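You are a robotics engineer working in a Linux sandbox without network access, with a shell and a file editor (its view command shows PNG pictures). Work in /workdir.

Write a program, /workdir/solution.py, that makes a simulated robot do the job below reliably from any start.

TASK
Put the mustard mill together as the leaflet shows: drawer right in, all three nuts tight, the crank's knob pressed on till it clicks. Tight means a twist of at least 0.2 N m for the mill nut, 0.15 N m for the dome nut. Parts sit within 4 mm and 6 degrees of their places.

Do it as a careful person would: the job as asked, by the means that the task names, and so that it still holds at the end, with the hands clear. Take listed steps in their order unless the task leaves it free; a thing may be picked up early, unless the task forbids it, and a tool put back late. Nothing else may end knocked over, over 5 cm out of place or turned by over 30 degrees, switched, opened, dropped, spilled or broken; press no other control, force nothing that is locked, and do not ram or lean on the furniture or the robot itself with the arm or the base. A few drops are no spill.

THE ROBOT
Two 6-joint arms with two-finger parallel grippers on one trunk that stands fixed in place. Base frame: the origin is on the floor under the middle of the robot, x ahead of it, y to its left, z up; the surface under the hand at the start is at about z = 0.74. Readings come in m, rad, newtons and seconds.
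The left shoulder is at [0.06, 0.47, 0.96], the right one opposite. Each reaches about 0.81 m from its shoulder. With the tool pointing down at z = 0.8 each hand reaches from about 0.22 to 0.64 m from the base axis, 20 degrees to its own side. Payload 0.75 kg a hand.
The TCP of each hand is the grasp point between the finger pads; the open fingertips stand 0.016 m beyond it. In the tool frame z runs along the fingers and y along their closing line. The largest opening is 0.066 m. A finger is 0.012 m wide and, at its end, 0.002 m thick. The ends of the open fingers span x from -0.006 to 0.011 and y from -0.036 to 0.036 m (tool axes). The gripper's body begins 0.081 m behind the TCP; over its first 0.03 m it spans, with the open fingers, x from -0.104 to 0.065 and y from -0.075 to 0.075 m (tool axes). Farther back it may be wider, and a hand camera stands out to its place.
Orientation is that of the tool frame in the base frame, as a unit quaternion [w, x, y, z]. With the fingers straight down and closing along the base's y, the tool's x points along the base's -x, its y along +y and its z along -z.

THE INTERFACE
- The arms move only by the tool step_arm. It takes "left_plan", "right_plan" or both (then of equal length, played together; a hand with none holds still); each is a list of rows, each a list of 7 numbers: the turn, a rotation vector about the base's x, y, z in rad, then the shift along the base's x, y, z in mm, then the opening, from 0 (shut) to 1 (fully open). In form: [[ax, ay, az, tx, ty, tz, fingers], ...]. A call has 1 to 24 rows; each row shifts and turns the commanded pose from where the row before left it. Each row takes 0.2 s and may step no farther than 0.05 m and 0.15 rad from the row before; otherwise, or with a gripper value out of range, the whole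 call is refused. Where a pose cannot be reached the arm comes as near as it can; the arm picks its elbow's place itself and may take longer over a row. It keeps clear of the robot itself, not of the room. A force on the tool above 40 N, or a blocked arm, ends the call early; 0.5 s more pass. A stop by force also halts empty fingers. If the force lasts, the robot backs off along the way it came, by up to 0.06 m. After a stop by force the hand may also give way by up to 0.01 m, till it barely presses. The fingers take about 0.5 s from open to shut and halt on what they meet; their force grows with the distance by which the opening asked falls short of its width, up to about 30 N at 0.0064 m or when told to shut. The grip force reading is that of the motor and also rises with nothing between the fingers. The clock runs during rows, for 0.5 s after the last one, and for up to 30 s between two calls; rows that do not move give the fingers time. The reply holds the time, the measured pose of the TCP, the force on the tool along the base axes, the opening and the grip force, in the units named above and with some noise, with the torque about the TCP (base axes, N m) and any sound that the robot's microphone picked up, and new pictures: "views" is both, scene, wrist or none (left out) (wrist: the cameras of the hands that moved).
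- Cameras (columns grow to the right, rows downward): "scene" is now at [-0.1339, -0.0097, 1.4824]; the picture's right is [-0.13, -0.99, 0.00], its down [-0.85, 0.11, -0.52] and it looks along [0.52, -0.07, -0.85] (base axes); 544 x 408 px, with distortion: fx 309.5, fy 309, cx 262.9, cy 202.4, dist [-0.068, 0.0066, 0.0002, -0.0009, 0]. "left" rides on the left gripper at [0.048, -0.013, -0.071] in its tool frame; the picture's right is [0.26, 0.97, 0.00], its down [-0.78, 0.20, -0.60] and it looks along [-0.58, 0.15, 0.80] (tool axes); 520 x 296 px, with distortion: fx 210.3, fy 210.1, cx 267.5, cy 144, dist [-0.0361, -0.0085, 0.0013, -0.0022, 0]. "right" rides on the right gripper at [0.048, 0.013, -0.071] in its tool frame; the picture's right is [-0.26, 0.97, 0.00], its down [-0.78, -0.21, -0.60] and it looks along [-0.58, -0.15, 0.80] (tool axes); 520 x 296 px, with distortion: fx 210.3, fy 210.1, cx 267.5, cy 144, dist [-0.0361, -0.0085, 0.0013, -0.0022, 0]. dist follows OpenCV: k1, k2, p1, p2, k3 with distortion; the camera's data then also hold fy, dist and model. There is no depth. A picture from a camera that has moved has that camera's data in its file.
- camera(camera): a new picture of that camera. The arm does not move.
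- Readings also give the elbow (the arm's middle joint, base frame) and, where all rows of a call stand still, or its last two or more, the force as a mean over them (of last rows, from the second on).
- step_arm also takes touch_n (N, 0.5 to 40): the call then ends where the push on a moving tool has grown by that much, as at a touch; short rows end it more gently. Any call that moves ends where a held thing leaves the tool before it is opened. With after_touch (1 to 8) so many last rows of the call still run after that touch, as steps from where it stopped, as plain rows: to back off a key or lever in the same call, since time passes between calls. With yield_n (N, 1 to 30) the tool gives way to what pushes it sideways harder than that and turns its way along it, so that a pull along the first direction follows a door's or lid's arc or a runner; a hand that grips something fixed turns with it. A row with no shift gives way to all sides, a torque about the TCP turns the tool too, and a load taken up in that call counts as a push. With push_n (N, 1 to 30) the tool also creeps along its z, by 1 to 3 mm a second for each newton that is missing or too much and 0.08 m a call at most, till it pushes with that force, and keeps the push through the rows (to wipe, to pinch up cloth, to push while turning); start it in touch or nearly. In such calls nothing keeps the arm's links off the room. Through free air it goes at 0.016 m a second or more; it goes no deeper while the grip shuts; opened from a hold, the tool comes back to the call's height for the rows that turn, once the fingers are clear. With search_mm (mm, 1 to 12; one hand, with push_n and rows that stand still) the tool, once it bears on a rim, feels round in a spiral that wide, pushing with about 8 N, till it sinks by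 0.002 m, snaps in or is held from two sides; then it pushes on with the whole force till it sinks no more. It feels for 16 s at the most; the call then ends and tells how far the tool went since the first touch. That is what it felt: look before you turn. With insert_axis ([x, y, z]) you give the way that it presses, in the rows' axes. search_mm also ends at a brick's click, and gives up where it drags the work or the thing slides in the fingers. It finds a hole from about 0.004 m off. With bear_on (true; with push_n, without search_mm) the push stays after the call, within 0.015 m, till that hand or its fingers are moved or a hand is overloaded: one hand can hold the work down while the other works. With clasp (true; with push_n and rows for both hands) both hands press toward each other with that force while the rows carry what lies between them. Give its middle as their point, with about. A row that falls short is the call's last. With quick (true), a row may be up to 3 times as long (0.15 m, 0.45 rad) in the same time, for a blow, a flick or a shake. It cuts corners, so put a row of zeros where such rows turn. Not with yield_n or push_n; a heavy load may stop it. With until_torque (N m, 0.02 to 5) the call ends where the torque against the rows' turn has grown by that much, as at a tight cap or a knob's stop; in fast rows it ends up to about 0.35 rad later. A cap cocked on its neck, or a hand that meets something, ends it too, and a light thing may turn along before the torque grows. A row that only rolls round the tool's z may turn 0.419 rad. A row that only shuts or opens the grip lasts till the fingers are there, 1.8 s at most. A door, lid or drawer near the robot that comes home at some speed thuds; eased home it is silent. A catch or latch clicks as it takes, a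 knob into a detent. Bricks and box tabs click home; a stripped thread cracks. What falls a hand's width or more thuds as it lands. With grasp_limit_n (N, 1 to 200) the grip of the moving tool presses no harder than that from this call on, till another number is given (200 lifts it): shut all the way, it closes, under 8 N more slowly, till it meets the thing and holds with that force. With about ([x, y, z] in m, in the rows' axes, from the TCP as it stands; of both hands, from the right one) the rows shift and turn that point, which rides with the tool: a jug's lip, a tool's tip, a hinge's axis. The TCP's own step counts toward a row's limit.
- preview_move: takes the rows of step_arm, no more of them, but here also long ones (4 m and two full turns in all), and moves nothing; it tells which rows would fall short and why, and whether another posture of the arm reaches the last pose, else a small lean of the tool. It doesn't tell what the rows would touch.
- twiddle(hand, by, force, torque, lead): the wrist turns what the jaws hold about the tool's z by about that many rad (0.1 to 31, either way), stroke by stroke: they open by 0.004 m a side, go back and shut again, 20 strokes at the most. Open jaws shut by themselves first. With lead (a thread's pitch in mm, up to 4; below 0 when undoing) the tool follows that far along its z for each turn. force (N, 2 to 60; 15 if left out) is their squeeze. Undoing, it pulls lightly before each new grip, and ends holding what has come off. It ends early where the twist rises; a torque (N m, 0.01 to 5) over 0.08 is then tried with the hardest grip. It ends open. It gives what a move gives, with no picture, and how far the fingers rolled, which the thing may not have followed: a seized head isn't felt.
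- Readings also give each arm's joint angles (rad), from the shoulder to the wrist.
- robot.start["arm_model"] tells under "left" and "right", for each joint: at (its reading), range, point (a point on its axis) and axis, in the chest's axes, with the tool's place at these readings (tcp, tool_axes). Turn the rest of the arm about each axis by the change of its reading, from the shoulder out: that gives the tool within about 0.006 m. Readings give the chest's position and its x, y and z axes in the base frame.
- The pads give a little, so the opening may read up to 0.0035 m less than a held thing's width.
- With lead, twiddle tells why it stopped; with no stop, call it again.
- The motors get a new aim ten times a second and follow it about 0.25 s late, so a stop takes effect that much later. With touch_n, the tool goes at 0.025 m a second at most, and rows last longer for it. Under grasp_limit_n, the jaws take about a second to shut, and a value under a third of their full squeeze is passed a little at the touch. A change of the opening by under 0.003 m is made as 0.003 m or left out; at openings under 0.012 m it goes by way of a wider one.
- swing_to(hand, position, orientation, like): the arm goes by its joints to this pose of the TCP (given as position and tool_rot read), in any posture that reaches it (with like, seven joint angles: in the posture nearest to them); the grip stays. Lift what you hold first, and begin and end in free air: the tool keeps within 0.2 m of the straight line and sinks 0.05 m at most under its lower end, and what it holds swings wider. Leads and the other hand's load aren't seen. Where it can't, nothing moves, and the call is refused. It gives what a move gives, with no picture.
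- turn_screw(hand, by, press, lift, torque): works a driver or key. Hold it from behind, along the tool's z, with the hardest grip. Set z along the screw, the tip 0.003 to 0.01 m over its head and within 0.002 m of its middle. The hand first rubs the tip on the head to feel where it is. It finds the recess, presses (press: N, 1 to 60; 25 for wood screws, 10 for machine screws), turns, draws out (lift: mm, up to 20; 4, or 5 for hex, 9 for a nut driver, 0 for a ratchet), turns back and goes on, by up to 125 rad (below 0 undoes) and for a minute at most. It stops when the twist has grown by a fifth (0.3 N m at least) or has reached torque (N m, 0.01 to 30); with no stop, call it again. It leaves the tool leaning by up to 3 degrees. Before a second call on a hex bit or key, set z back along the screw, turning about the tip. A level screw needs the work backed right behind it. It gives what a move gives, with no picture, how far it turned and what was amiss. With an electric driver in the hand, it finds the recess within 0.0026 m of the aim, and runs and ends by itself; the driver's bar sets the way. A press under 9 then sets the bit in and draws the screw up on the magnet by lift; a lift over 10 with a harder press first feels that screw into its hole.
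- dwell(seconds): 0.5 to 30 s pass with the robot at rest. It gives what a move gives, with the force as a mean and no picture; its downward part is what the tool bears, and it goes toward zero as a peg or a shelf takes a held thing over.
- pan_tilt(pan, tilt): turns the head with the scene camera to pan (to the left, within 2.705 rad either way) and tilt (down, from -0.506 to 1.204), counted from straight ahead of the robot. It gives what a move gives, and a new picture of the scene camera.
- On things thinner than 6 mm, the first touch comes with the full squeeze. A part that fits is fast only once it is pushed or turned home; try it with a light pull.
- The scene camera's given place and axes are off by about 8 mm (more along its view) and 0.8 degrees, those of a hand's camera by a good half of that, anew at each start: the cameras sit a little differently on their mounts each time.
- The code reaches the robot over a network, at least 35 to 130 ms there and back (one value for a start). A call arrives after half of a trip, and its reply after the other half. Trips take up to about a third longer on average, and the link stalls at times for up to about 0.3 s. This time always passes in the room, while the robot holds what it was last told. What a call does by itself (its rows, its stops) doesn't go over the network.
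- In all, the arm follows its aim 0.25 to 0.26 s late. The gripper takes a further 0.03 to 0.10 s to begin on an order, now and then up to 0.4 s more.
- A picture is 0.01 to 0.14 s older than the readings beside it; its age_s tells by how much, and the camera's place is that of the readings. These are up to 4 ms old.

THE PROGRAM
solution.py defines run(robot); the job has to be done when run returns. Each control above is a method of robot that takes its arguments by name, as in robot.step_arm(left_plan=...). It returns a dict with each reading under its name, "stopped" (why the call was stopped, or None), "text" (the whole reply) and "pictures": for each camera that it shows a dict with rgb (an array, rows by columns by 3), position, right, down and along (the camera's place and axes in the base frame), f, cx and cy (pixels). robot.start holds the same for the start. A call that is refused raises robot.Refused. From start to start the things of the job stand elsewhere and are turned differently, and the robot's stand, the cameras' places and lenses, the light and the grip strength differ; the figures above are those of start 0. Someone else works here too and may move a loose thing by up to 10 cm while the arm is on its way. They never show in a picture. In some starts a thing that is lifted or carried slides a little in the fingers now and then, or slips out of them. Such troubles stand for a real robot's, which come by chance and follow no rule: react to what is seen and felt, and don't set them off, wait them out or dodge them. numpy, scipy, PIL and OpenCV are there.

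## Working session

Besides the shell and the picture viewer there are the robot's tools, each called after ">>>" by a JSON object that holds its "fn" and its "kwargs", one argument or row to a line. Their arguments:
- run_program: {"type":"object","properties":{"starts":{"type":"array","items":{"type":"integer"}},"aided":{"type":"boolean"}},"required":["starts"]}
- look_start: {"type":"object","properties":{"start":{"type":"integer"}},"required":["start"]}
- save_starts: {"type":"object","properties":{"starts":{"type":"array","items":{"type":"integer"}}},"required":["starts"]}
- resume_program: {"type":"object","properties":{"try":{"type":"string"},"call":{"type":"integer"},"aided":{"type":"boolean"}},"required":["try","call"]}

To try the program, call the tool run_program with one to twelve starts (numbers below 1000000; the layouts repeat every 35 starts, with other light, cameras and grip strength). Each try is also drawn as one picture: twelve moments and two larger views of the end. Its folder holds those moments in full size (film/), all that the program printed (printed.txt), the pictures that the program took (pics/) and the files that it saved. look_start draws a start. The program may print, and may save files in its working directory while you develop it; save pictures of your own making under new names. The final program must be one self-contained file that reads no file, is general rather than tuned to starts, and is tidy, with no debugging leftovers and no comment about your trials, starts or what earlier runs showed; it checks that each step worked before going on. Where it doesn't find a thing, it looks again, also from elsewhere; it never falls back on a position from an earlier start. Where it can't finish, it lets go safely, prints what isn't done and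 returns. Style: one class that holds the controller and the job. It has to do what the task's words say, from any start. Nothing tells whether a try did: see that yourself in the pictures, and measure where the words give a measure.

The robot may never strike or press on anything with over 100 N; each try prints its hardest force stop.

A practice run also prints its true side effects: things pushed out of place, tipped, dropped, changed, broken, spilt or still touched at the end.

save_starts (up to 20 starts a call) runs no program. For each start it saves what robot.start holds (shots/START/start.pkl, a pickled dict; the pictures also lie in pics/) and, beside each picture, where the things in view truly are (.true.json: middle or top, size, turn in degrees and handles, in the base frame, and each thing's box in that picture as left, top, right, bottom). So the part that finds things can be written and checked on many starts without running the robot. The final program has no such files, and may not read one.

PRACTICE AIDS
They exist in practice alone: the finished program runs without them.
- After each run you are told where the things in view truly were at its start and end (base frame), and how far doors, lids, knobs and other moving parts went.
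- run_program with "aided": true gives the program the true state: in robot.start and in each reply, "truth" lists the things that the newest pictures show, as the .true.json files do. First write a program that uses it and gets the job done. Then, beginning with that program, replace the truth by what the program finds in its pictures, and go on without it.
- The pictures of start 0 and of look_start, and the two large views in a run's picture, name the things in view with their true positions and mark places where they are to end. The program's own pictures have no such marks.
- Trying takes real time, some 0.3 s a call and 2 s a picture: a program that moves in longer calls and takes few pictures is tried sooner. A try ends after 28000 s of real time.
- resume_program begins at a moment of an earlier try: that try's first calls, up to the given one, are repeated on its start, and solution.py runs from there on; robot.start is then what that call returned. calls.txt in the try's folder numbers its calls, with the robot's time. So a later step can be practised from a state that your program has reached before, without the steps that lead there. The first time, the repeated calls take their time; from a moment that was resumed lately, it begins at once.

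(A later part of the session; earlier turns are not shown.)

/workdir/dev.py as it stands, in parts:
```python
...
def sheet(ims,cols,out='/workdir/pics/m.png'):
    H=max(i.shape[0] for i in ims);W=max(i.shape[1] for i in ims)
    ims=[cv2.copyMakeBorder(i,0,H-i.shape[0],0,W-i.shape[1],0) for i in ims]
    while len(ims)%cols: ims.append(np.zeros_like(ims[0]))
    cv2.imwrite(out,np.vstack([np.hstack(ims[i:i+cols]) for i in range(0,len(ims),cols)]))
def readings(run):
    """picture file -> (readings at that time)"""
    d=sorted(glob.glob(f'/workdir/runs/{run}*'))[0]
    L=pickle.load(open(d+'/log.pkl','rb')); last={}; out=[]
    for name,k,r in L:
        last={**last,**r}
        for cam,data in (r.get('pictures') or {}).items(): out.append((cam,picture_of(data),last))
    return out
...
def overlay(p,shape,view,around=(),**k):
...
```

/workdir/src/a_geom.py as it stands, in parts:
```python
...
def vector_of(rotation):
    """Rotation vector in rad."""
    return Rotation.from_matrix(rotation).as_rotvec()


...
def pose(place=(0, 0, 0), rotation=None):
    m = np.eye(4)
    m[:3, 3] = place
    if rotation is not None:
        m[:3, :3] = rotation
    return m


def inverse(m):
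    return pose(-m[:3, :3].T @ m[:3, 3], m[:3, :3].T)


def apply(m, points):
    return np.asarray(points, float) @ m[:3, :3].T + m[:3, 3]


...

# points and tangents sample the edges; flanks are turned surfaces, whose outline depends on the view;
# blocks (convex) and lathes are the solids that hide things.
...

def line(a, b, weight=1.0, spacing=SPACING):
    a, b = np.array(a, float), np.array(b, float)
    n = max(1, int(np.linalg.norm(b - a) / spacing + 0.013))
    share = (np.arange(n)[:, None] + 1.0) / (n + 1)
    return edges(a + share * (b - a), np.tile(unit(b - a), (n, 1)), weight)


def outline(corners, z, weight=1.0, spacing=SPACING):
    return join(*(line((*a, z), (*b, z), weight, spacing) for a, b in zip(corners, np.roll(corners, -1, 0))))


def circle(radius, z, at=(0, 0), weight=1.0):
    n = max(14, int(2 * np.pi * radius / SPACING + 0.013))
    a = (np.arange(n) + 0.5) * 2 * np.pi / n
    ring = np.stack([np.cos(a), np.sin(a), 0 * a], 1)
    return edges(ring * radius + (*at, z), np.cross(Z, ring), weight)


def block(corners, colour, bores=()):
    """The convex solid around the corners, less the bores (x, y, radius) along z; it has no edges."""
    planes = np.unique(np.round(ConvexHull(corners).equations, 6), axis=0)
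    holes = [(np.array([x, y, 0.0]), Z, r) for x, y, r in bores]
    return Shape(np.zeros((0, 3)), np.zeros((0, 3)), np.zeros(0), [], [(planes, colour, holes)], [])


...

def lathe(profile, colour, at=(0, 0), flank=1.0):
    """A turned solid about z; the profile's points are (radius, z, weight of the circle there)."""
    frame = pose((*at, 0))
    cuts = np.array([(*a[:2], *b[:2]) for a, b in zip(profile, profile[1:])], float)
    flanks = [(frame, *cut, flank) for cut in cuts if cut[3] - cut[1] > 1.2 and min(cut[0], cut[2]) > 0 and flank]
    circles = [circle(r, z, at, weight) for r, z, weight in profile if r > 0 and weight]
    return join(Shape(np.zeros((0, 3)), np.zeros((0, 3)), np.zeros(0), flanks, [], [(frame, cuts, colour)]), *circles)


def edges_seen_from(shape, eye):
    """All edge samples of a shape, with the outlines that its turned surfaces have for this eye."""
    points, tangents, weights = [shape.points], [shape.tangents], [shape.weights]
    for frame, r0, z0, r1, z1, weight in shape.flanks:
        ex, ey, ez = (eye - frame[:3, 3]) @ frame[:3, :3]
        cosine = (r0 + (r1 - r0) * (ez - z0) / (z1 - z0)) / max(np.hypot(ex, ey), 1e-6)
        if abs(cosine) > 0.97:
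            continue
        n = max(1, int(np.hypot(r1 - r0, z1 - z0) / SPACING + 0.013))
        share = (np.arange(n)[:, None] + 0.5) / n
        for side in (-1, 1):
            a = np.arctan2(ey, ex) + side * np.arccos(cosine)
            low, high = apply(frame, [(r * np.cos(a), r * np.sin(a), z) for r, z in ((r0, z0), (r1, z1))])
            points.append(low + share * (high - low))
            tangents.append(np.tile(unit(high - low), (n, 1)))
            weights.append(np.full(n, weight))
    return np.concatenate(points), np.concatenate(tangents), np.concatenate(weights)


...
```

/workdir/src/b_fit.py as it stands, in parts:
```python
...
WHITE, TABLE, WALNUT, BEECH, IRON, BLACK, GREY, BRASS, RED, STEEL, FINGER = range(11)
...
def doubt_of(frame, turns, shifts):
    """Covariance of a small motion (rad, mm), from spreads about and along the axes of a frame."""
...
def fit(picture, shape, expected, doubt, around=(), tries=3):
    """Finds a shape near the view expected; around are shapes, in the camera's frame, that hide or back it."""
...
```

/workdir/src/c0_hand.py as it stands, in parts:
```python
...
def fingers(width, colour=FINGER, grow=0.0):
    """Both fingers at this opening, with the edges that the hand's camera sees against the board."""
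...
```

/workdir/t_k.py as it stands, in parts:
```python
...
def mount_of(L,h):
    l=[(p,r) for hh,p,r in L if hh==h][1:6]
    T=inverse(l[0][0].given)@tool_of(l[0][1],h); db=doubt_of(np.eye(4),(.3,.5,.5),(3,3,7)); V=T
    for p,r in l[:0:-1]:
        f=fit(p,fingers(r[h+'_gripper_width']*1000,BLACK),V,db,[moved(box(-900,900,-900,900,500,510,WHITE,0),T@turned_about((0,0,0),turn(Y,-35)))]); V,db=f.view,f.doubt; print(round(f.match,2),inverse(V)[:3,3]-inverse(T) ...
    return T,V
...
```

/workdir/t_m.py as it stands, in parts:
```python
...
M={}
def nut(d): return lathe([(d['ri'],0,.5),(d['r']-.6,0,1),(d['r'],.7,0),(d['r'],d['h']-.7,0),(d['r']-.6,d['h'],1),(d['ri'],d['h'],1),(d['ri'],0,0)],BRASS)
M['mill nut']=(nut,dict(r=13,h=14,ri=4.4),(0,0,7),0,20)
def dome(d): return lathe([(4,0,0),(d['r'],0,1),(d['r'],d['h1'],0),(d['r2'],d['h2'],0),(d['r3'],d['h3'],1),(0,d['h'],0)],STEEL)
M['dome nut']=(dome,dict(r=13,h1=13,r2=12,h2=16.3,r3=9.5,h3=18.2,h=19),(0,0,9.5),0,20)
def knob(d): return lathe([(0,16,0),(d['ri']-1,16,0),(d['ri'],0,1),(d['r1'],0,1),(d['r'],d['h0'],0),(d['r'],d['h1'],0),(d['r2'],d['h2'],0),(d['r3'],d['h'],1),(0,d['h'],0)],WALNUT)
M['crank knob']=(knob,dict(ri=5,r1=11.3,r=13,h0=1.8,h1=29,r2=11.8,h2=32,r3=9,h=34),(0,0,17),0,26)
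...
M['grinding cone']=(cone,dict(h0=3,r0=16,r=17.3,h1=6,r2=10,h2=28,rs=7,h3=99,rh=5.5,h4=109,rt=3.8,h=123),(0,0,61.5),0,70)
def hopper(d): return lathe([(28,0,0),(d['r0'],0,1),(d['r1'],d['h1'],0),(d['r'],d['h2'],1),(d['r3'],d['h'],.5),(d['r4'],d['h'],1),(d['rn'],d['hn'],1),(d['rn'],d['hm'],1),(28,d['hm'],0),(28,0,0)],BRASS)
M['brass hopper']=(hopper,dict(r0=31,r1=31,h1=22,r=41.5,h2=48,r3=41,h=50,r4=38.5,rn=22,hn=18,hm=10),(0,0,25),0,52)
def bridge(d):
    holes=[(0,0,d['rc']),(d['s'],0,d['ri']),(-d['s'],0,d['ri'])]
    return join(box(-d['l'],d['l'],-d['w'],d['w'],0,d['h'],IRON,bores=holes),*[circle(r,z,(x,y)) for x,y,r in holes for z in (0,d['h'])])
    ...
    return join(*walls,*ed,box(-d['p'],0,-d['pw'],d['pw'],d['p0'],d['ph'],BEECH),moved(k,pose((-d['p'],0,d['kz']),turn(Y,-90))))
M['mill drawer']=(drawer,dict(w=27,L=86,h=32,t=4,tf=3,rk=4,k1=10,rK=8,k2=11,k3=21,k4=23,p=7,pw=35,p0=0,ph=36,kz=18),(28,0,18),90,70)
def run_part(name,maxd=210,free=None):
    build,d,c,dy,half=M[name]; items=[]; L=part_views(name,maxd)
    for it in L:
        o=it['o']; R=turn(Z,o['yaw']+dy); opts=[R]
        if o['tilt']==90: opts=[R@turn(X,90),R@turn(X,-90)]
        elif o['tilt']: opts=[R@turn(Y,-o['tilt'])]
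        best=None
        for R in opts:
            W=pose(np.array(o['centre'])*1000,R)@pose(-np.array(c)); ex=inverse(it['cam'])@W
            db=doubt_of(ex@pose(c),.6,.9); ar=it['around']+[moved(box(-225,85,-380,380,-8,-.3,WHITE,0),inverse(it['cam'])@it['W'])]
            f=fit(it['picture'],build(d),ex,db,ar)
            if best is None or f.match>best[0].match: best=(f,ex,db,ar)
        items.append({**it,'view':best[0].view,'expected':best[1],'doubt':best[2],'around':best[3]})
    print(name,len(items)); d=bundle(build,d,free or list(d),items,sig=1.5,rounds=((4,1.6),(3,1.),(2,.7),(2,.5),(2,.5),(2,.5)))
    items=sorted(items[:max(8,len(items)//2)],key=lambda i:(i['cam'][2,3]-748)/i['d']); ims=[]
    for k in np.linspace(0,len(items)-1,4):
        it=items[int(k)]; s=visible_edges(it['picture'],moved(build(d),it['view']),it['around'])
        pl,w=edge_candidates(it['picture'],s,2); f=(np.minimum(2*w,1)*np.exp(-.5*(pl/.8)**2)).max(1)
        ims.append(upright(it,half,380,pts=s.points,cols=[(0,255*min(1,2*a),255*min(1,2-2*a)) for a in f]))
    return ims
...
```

View /workdir/pics/m.png

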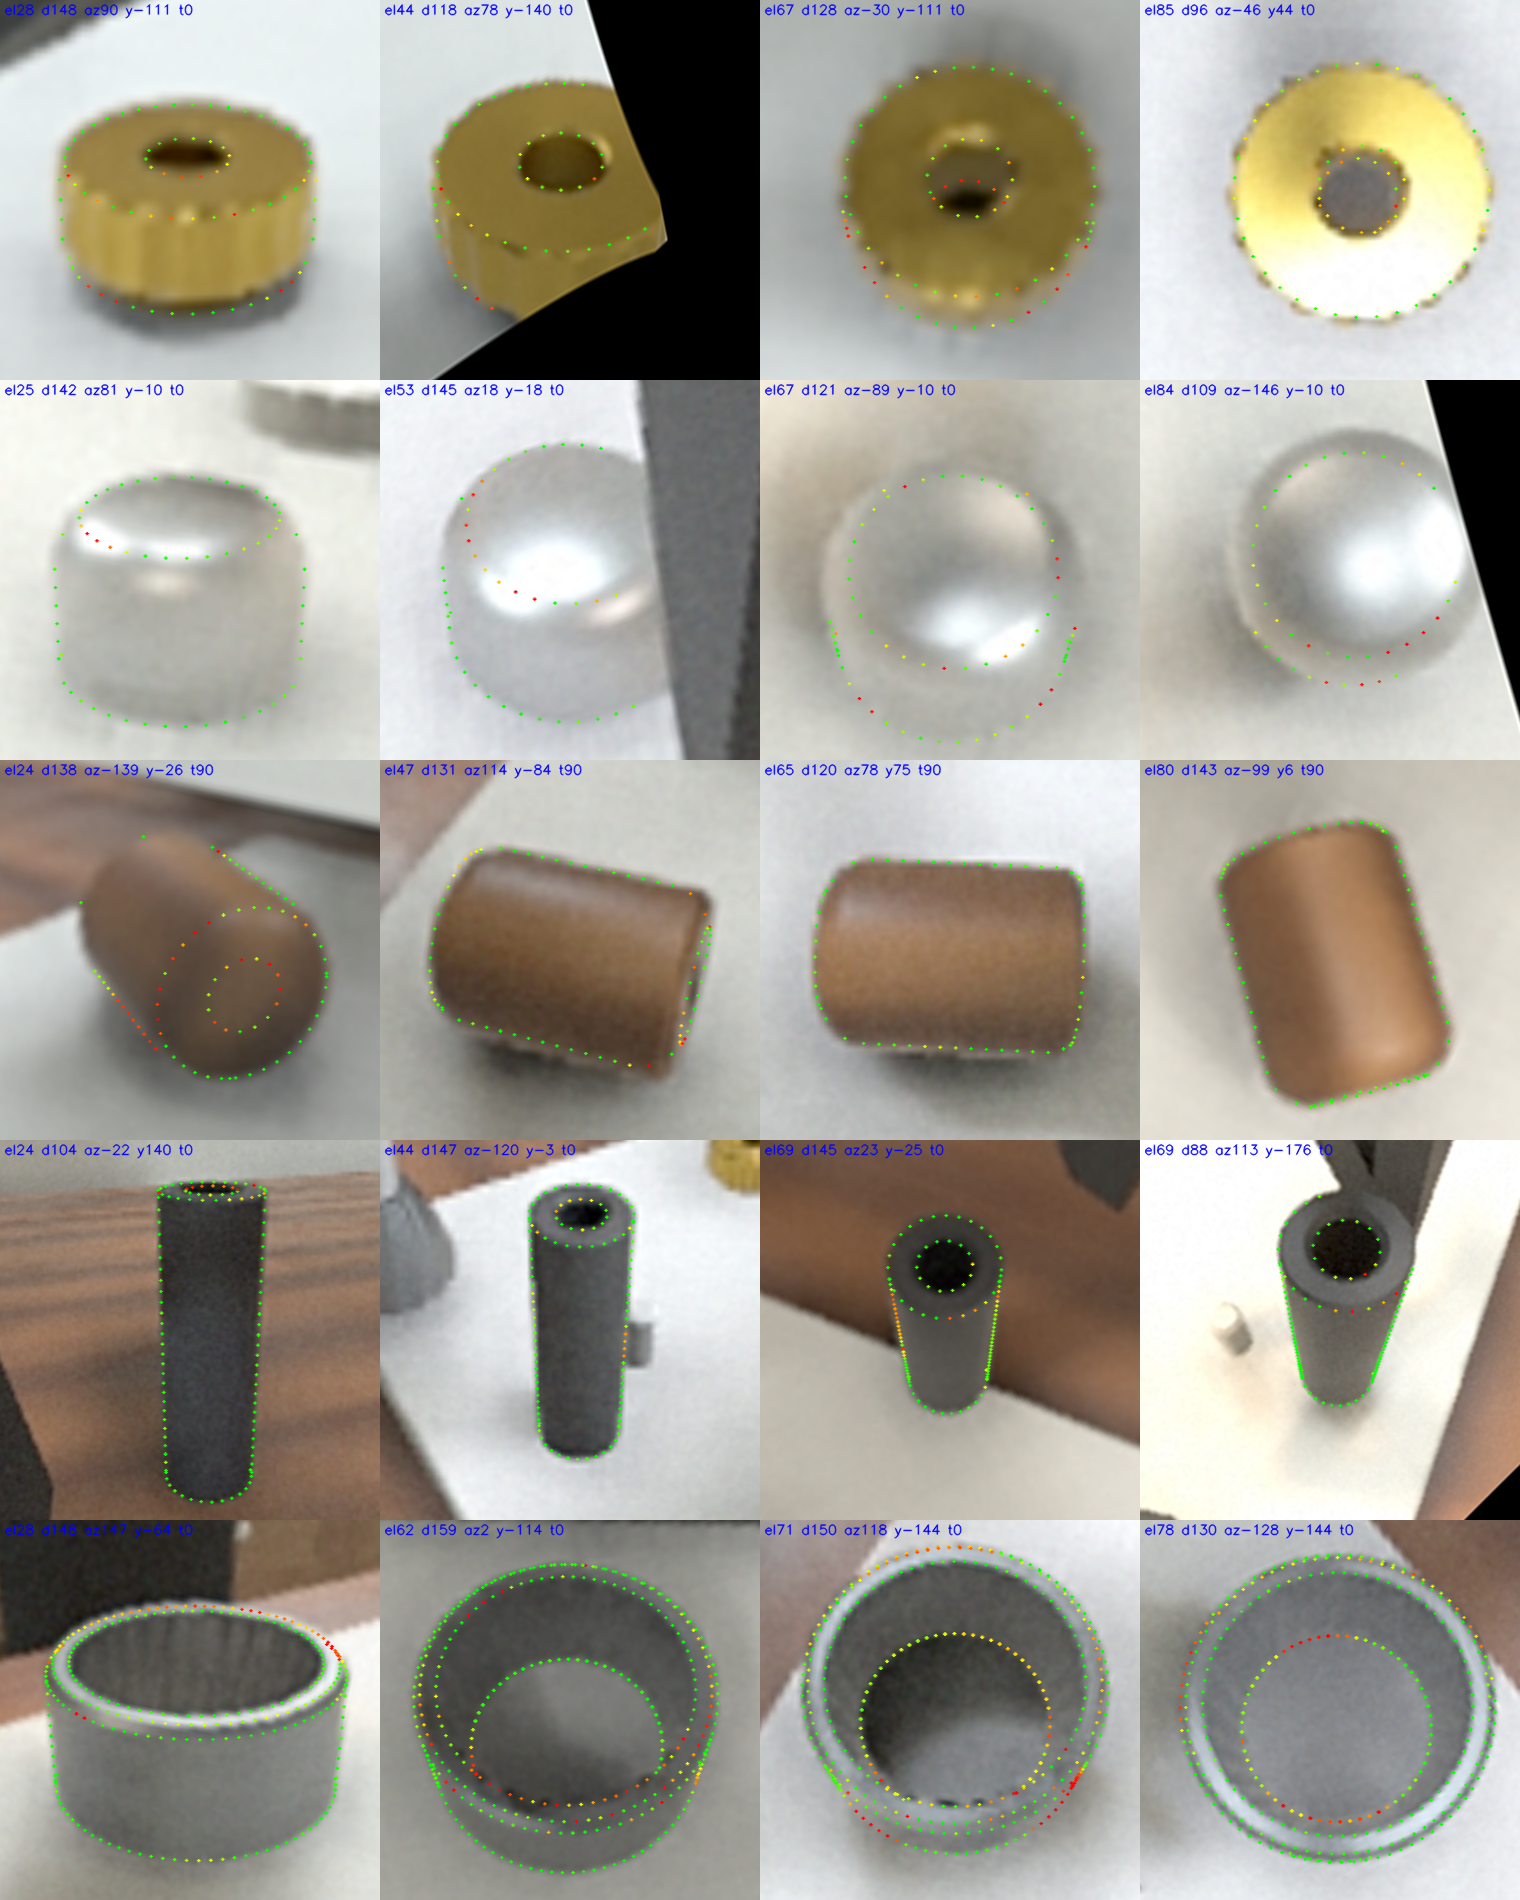

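```bash
cd /workdir && python3 - <<'EOF'
s=open('src/a_geom.py').read()
a=s.index('# points and tangents sample'); b=s.index('def line(')
s=s[:a]+'''# points and tangents sample the edges. An edge with the normals of its two faces shows only as an outline.
# flanks are turned surfaces, whose outline depends on the view; blocks (convex) and lathes are the solids.
Shape = namedtuple('Shape', 'points tangents faces weights flanks blocks lathes')
NOTHING = Shape(np.zeros((0, 3)), np.zeros((0, 3)), np.zeros((0, 2, 3)), np.zeros(0), [], [], [])
SPACING = 2.0


def edges(points, tangents, weight):
    return Shape(points, tangents, np.zeros((len(points), 2, 3)), np.full(len(points), float(weight)), [], [], [])


def join(*shapes):
    shapes = (NOTHING, *shapes)
    return Shape(*(np.concatenate([s[i] for s in shapes]) for i in range(4)),
                 *(sum((s[i] for s in shapes), []) for i in range(4, 7)))


def bare(shape):
    """The solids of a shape without its edges."""
    return NOTHING._replace(blocks=shape.blocks, lathes=shape.lathes)


def moved(shape, m):
    back, rotation = inverse(m), m[:3, :3].T
    blocks = [(planes @ back, colour, [(apply(m, c), a @ rotation, r) for c, a, r in bores])
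              for planes, colour, bores in shape.blocks]
    flanks, lathes = ([(m @ frame, *rest) for frame, *rest in items] for items in (shape.flanks, shape.lathes))
    return Shape(apply(m, shape.points), shape.tangents @ rotation, shape.faces @ rotation, shape.weights,
                 flanks, blocks, lathes)


'''+s[b:]
s=s.replace("return Shape(np.zeros((0, 3)), np.zeros((0, 3)), np.zeros(0), [], [(planes, colour, holes)], [])","return NOTHING._replace(blocks=[(planes, colour, holes)])")
a=s.index('def lathe('); b=s.index('    for frame, r0, z0, r1, z1, weight in shape.flanks')
s=s[:a]+'''def lathe(profile, colour, at=(0, 0), weight=1.0):
    """A turned solid about z. The profile's points are (radius, z, weight of the edge there; 0 for a smooth bend)."""
    frame = pose((*at, 0))
    cuts = np.array([(*a[:2], *b[:2]) for a, b in zip(profile, profile[1:])], float)
    flanks = [(frame, *cut, weight) for cut in cuts if cut[3] - cut[1] > 1.2 and min(cut[0], cut[2]) > 0]
    circles = []
    for i, (r, z, sharp) in enumerate(profile):
        if r > 0 and sharp:
            circles.append(circle(r, z, at, sharp))
        elif r > 0 and 0 < i < len(cuts):
            rim = circle(r, z, at, weight)
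            out = np.cross(rim.tangents, Z)
            faces = [(z1 - z0) * out + (r0 - r1) * Z for r0, z0, r1, z1 in cuts[i - 1:i + 1]]
            circles.append(rim._replace(faces=np.stack(faces, 1)))
    return join(NOTHING._replace(flanks=flanks, lathes=[(frame, cuts, colour)]), *circles)


def edges_seen_from(shape, eye):
    """The edge samples of a shape, with the outlines that its turned surfaces have for this eye."""
    shown = (shape.faces * (shape.points - eye)[:, None]).sum(2).prod(1) <= 0
    points, tangents, weights = [shape.points[shown]], [shape.tangents[shown]], [shape.weights[shown]]
'''+s[b:]
open('src/a_geom.py','w').write(s)
s=open('t_m.py').read()
s=s.replace("def nut(d): return lathe([(d['ri'],0,.5),(d['r']-.6,0,1),(d['r'],.7,0),(d['r'],d['h']-.7,0),(d['r']-.6,d['h'],1),(d['ri'],d['h'],1),(d['ri'],0,0)],BRASS)",
"def nut(d): return lathe([(d['ri'],0,.5),(d['rc'],0,1),(d['rc'],d['hc'],0),(d['r']-.6,d['hc'],0),(d['r'],d['hc']+.7,0),(d['r'],d['h']-.7,0),(d['r']-.6,d['h'],1),(d['ri'],d['h'],1),(d['ri'],0,0)],BRASS)")
s=s.replace("dict(r=13,h=14,ri=4.4)","dict(r=13,h=14,ri=4.4,rc=9,hc=3.5)")
s=s.replace("(d['r3'],d['h3'],1),(0,d['h'],0)],STEEL)","(d['r3'],d['h3'],0),(0,d['h'],0)],STEEL)")
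s=s.replace("(d['r3'],d['h'],1),(0,d['h'],0)],WALNUT)","(d['r3'],d['h'],0),(0,d['h'],0)],WALNUT)")
open('t_m.py','w').write(s)
EOF
python3 t_m.py nut knob | grep -v -e match -e '^ '; python3 t_m.py cone hopper bridge crank\  drawer red | grep -v -e '^ '| cut -c1-330
```

```text
mill nut 68
r=13.14(0.02) h=12.87(0.10) ri=4.28(0.02) rc=10.20(0.10) hc=3.24(0.11)
dome nut 35
r=13.02(0.03) h1=12.81(0.17) r2=11.60(0.12) h2=15.97(0.16) r3=9.08(0.69) h3=17.86(0.46) h=19.00(1.50)
crank knob 33
ri=5.33(0.10) r1=11.40(0.06) r=12.56(0.02) h0=1.92(0.16) h1=29.27(0.23) r2=11.44(0.16) h2=31.81(0.19) r3=8.54(0.26) h=33.62(0.10)
crank knob 33
ri=5.33(0.10) r1=11.40(0.06) r=12.56(0.02) h0=1.92(0.16) h1=29.27(0.23) r2=11.44(0.16) h2=31.81(0.19) r3=8.54(0.26) h=33.62(0.10)
match [0.84 0.88 0.93 0.87 0.92 0.93 0.84 0.9  0.84 0.84 0.92 0.92 0.95 0.86 0.96 0.9  0.95 0.9  0.94 0.92 0.65 0.83 0.91 0.95 0.77 0.86 0.93 0.98 0.95 0.9  0.83 0.89 0.88]
grinding cone 23
h0=6.03(0.30) r0=17.68(0.06) r=18.01(0.05) h1=6.73(0.29) r2=9.72(0.05) h2=30.92(0.25) rs=7.03(0.02) h3=100.26(0.22) rh=5.53(0.04) h4=111.03(0.23) rt=3.00(0.03) h=122.07(0.21)
match [0.71 0.78 0.78 0.75 0.77 0.73 0.74 0.77 0.65 0.76 0.77 0.74 0.68 0.83 0.73 0.84 0.62 0.76 0.68 0.93 0.81 0.74 0.75]
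brass hopper 17
r0=30.41(0.06) r1=30.44(0.12) h1=24.14(0.43) r=39.37(0.06) h2=51.16(0.10) r3=39.38(0.06) h=51.16(0.10) r4=39.38(0.06) rn=23.29(0.05) hn=19.27(0.11) hm=7.48(0.14)
match [0.72 0.73 0.72 0.79 0.75 0.79 0.83 0.77 0.77 0.78 0.84 0.9  0.86 0.71 0.79 0.74 0.84]
mill bridge 26
l=68.78(0.09) w=12.95(0.02) h=9.06(0.04) rc=7.76(0.03) s=54.86(0.08) ri=4.46(0.03)
match [0.67 0.86 0.74 0.71 0.87 0.71 0.78 0.79 0.73 0.79 0.76 0.72 0.75 0.71 0.77 0.8  0.8  0.85 0.91 0.69 0.84 0.82 0.87 0.78 0.64 0.82]
red crank 20
h=9.94(0.11) r=13.10(0.03) rh=5.89(0.04) z0=-0.02(0.21) r2=10.81(0.04) h2=10.08(0.18) L=78.70(0.13) rp=3.91(0.03) hp=26.32(0.18) w=6.71(0.02) za=0.43(0.14) ha=9.31(0.13)
match [0.81 0.64 0.75 0.77 0.73 0.78 0.77 0.81 0.81 0.73 0.66 0.86 0.88 0.63 0.75 0.79 0.84 0.83 0.77 0.83]
mill drawer 18
w=26.95(0.04) L=85.89(0.12) h=32.87(0.09) t=3.48(0.03) tf=0.37(0.05) rk=4.75(0.08) k1=9.06(0.18) rK=8.10(0.07) k2=10.10(0.07) k3=19.50(0.44) k4=23.12(0.07) p=8.39(0.04) pw=34.45(0.06) p0=0.74(0.17) ph=35.70(0.11) kz=20.47(0.13)
match [0.65 0.69 0.75 0.72 0.66 0.78 0.72 0.72 0.69 0.83 0.81 0.68 0.67 0.7  0.67 0.74 0.78 0.75]
```

View /workdir/pics/m.png

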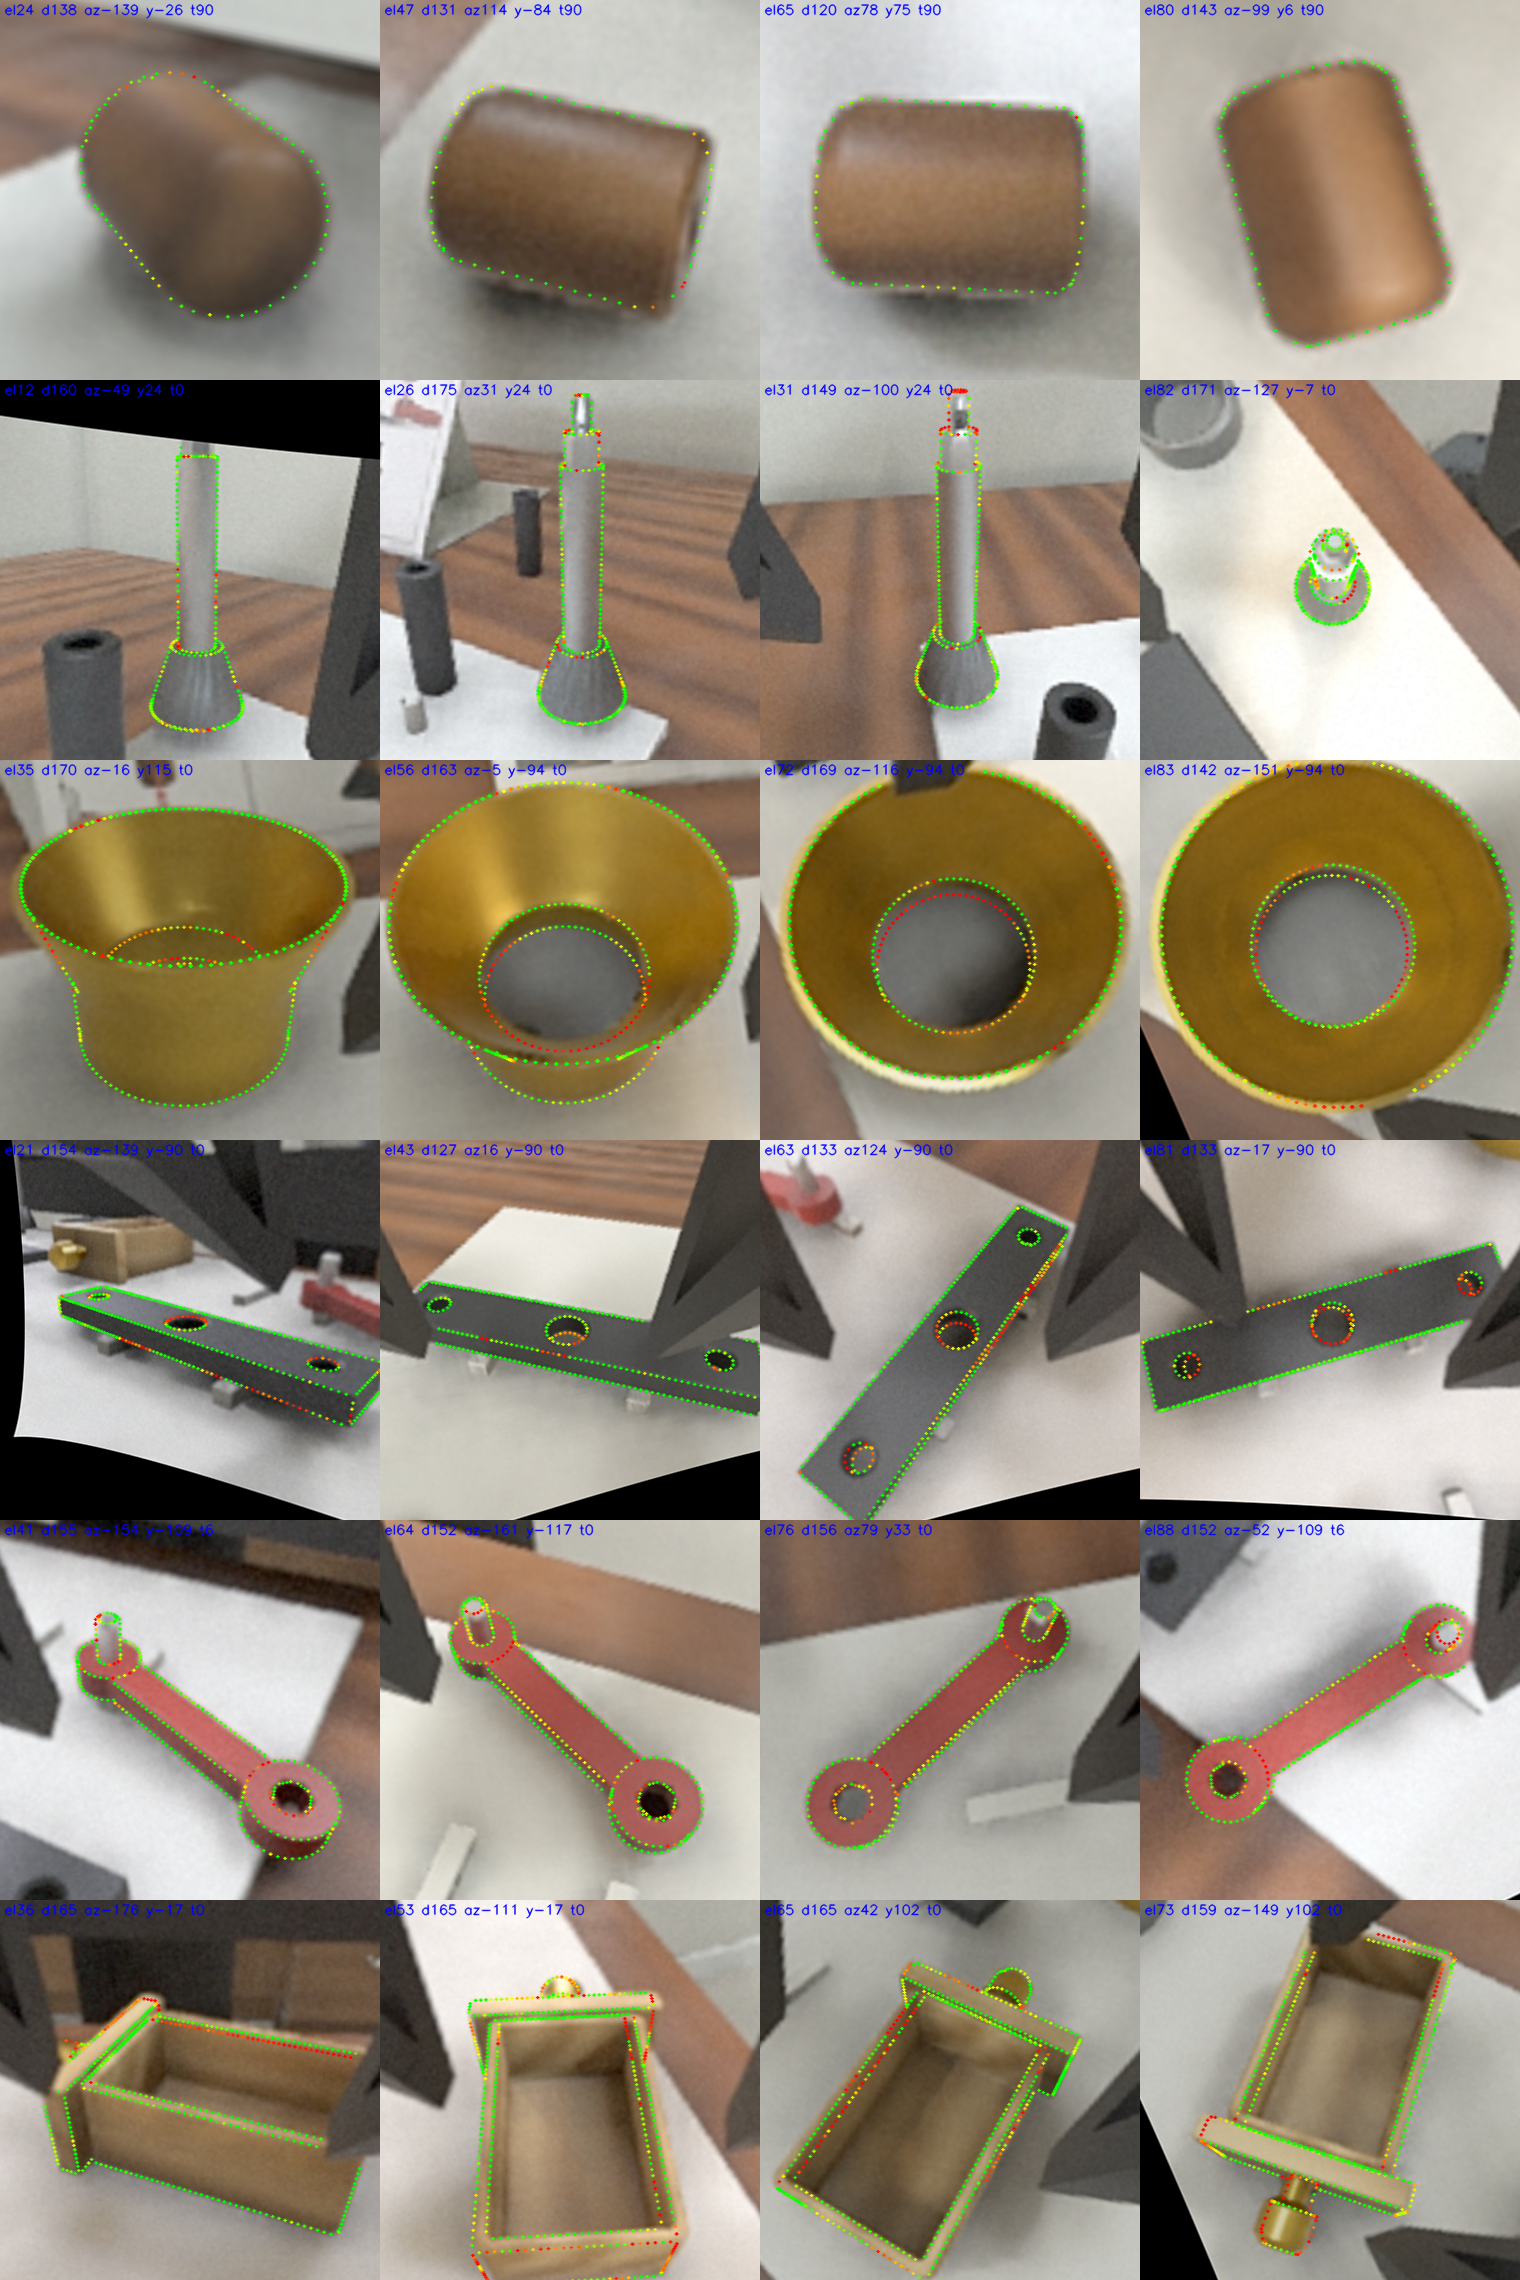

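```bash
cd /workdir && cat > t_x.py <<'EOF'
__name__='x'
exec(open('t_k.py').read())
L=readings('011_start2'); h='left'; T,V=mount_of(L,h)
l=[(p,r) for hh,p,r in L if hh==h][1:6]
print()
for k in range(4):
    p,r=l[4]; f=fit(p,fingers(66,BLACK),V,doubt_of(np.eye(4),(.3,.5,.5),(2,2,3))); V=f.view; print(f.match,inverse(V)[:3,3]-inverse(T)[:3,3],np.degrees(vector_of((V@inverse(T))[:3,:3])))
sheet([overlay(p,fingers(r[h+'_gripper_width']*1000,BLACK),V,s=1.5,gamma=.5) for p,r in l[2::2]],2)
EOF
python3 t_x.py
```

```text
0.79 [ 2.47  0.23 -8.03] 0.84 [ 2.5   0.47 -7.84] 0.77 [ 2.54  0.6  -7.71] 0.76 [ 2.61  0.89 -7.73] 
0.8197827862840281 [ 2.66  0.56 -8.13] [-0.04  0.34 -0.41]
0.8203490342792344 [ 2.64  0.49 -8.16] [-0.05  0.29 -0.42]
0.8212618980929315 [ 2.64  0.49 -8.11] [-0.03  0.3  -0.4 ]
0.8227157266630495 [ 2.64  0.48 -8.15] [-0.04  0.28 -0.42]
```

View /workdir/pics/m.png

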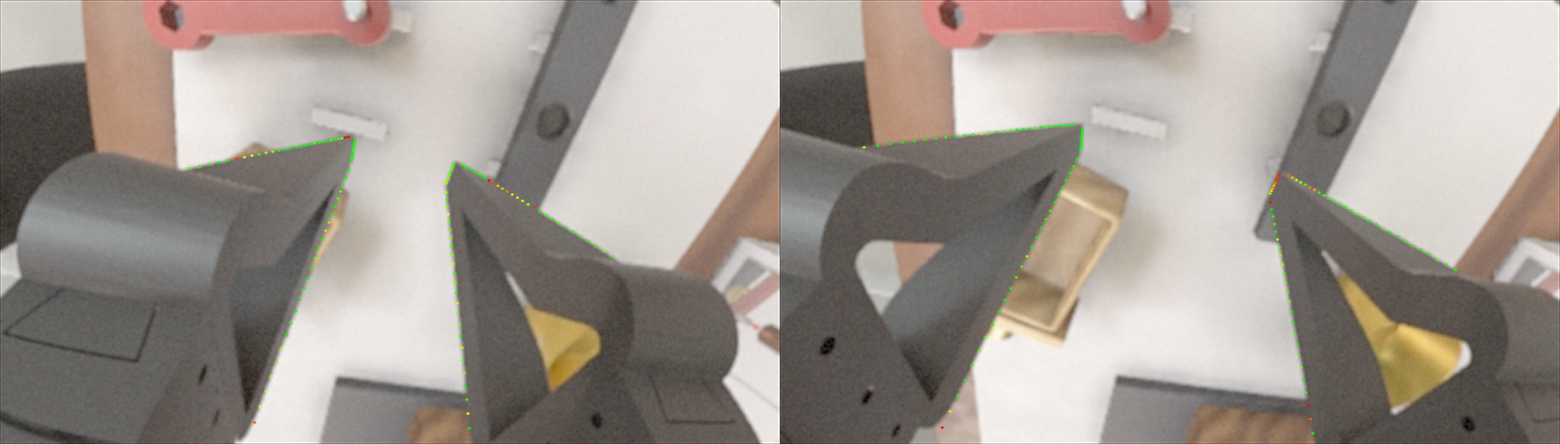

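```bash
cd /workdir && python3 - <<'EOF'
s=open('t_m.py').read()
a=s.index('def hopper'); b=s.index('def bridge')
s=s[:a]+'''def hopper(d): return lathe([(28,0,0),(d['r0'],0,1),(d['r1'],d['h1'],0),(d['r'],d['h']-1.5,0),(d['r']-.6,d['h'],0),(d['r4'],d['h'],.5),(d['rn'],d['hn'],.3),(d['rn'],d['hm'],0),(28,d['hm'],0),(28,0,0)],BRASS)
M['brass hopper']=(hopper,dict(r0=30.4,r1=30.4,h1=23,r=41.5,h=50,r4=39,rn=23,hn=19,hm=10),(0,0,25),0,52)
'''+s[b:]
s=s.replace("dict(w=27,L=86,h=32,t=4,tf=3,rk=4,k1=10,rK=8,k2=11,k3=21,k4=23,p=7,pw=35,p0=0,ph=36,kz=18)","dict(w=27.5,L=86,h=32,t=3.5,tf=3.5,rk=4.3,k1=9,rK=8,k2=10,k3=20,k4=22,p=8,pw=35,p0=0,ph=36,kz=19)")
s=s.replace("    for it in L:\n","    for it in L:\n        if (it['run'],it['h'])==('011_start2','left'): continue\n")
s=s.replace("half,380,pts","half,480,pts")
open('t_m.py','w').write(s)
EOF
python3 t_m.py hopper drawer | grep -v -e '^ '| cut -c1-330
```

```text
brass hopper 11
r0=30.60(0.09) r1=30.64(0.16) h1=23.66(0.53) r=40.04(0.08) h=50.94(0.16) r4=39.53(0.08) rn=23.69(0.07) hn=17.35(0.21) hm=7.48(0.19)
match [0.68 0.76 0.67 0.69 0.76 0.81 0.72 0.8  0.85 0.67 0.8 ]
mill drawer 13
w=27.87(0.05) L=85.37(0.15) h=33.09(0.11) t=3.42(0.03) tf=4.38(0.05) rk=4.69(0.08) k1=9.08(0.19) rK=8.18(0.06) k2=10.18(0.08) k3=19.72(0.41) k4=23.42(0.08) p=8.33(0.04) pw=34.95(0.07) p0=-0.14(0.19) ph=34.41(0.13) kz=19.07(0.15)
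match [0.71 0.83 0.77 0.77 0.73 0.74 0.77 0.75 0.7  0.7  0.77 0.78 0.8 ]
```

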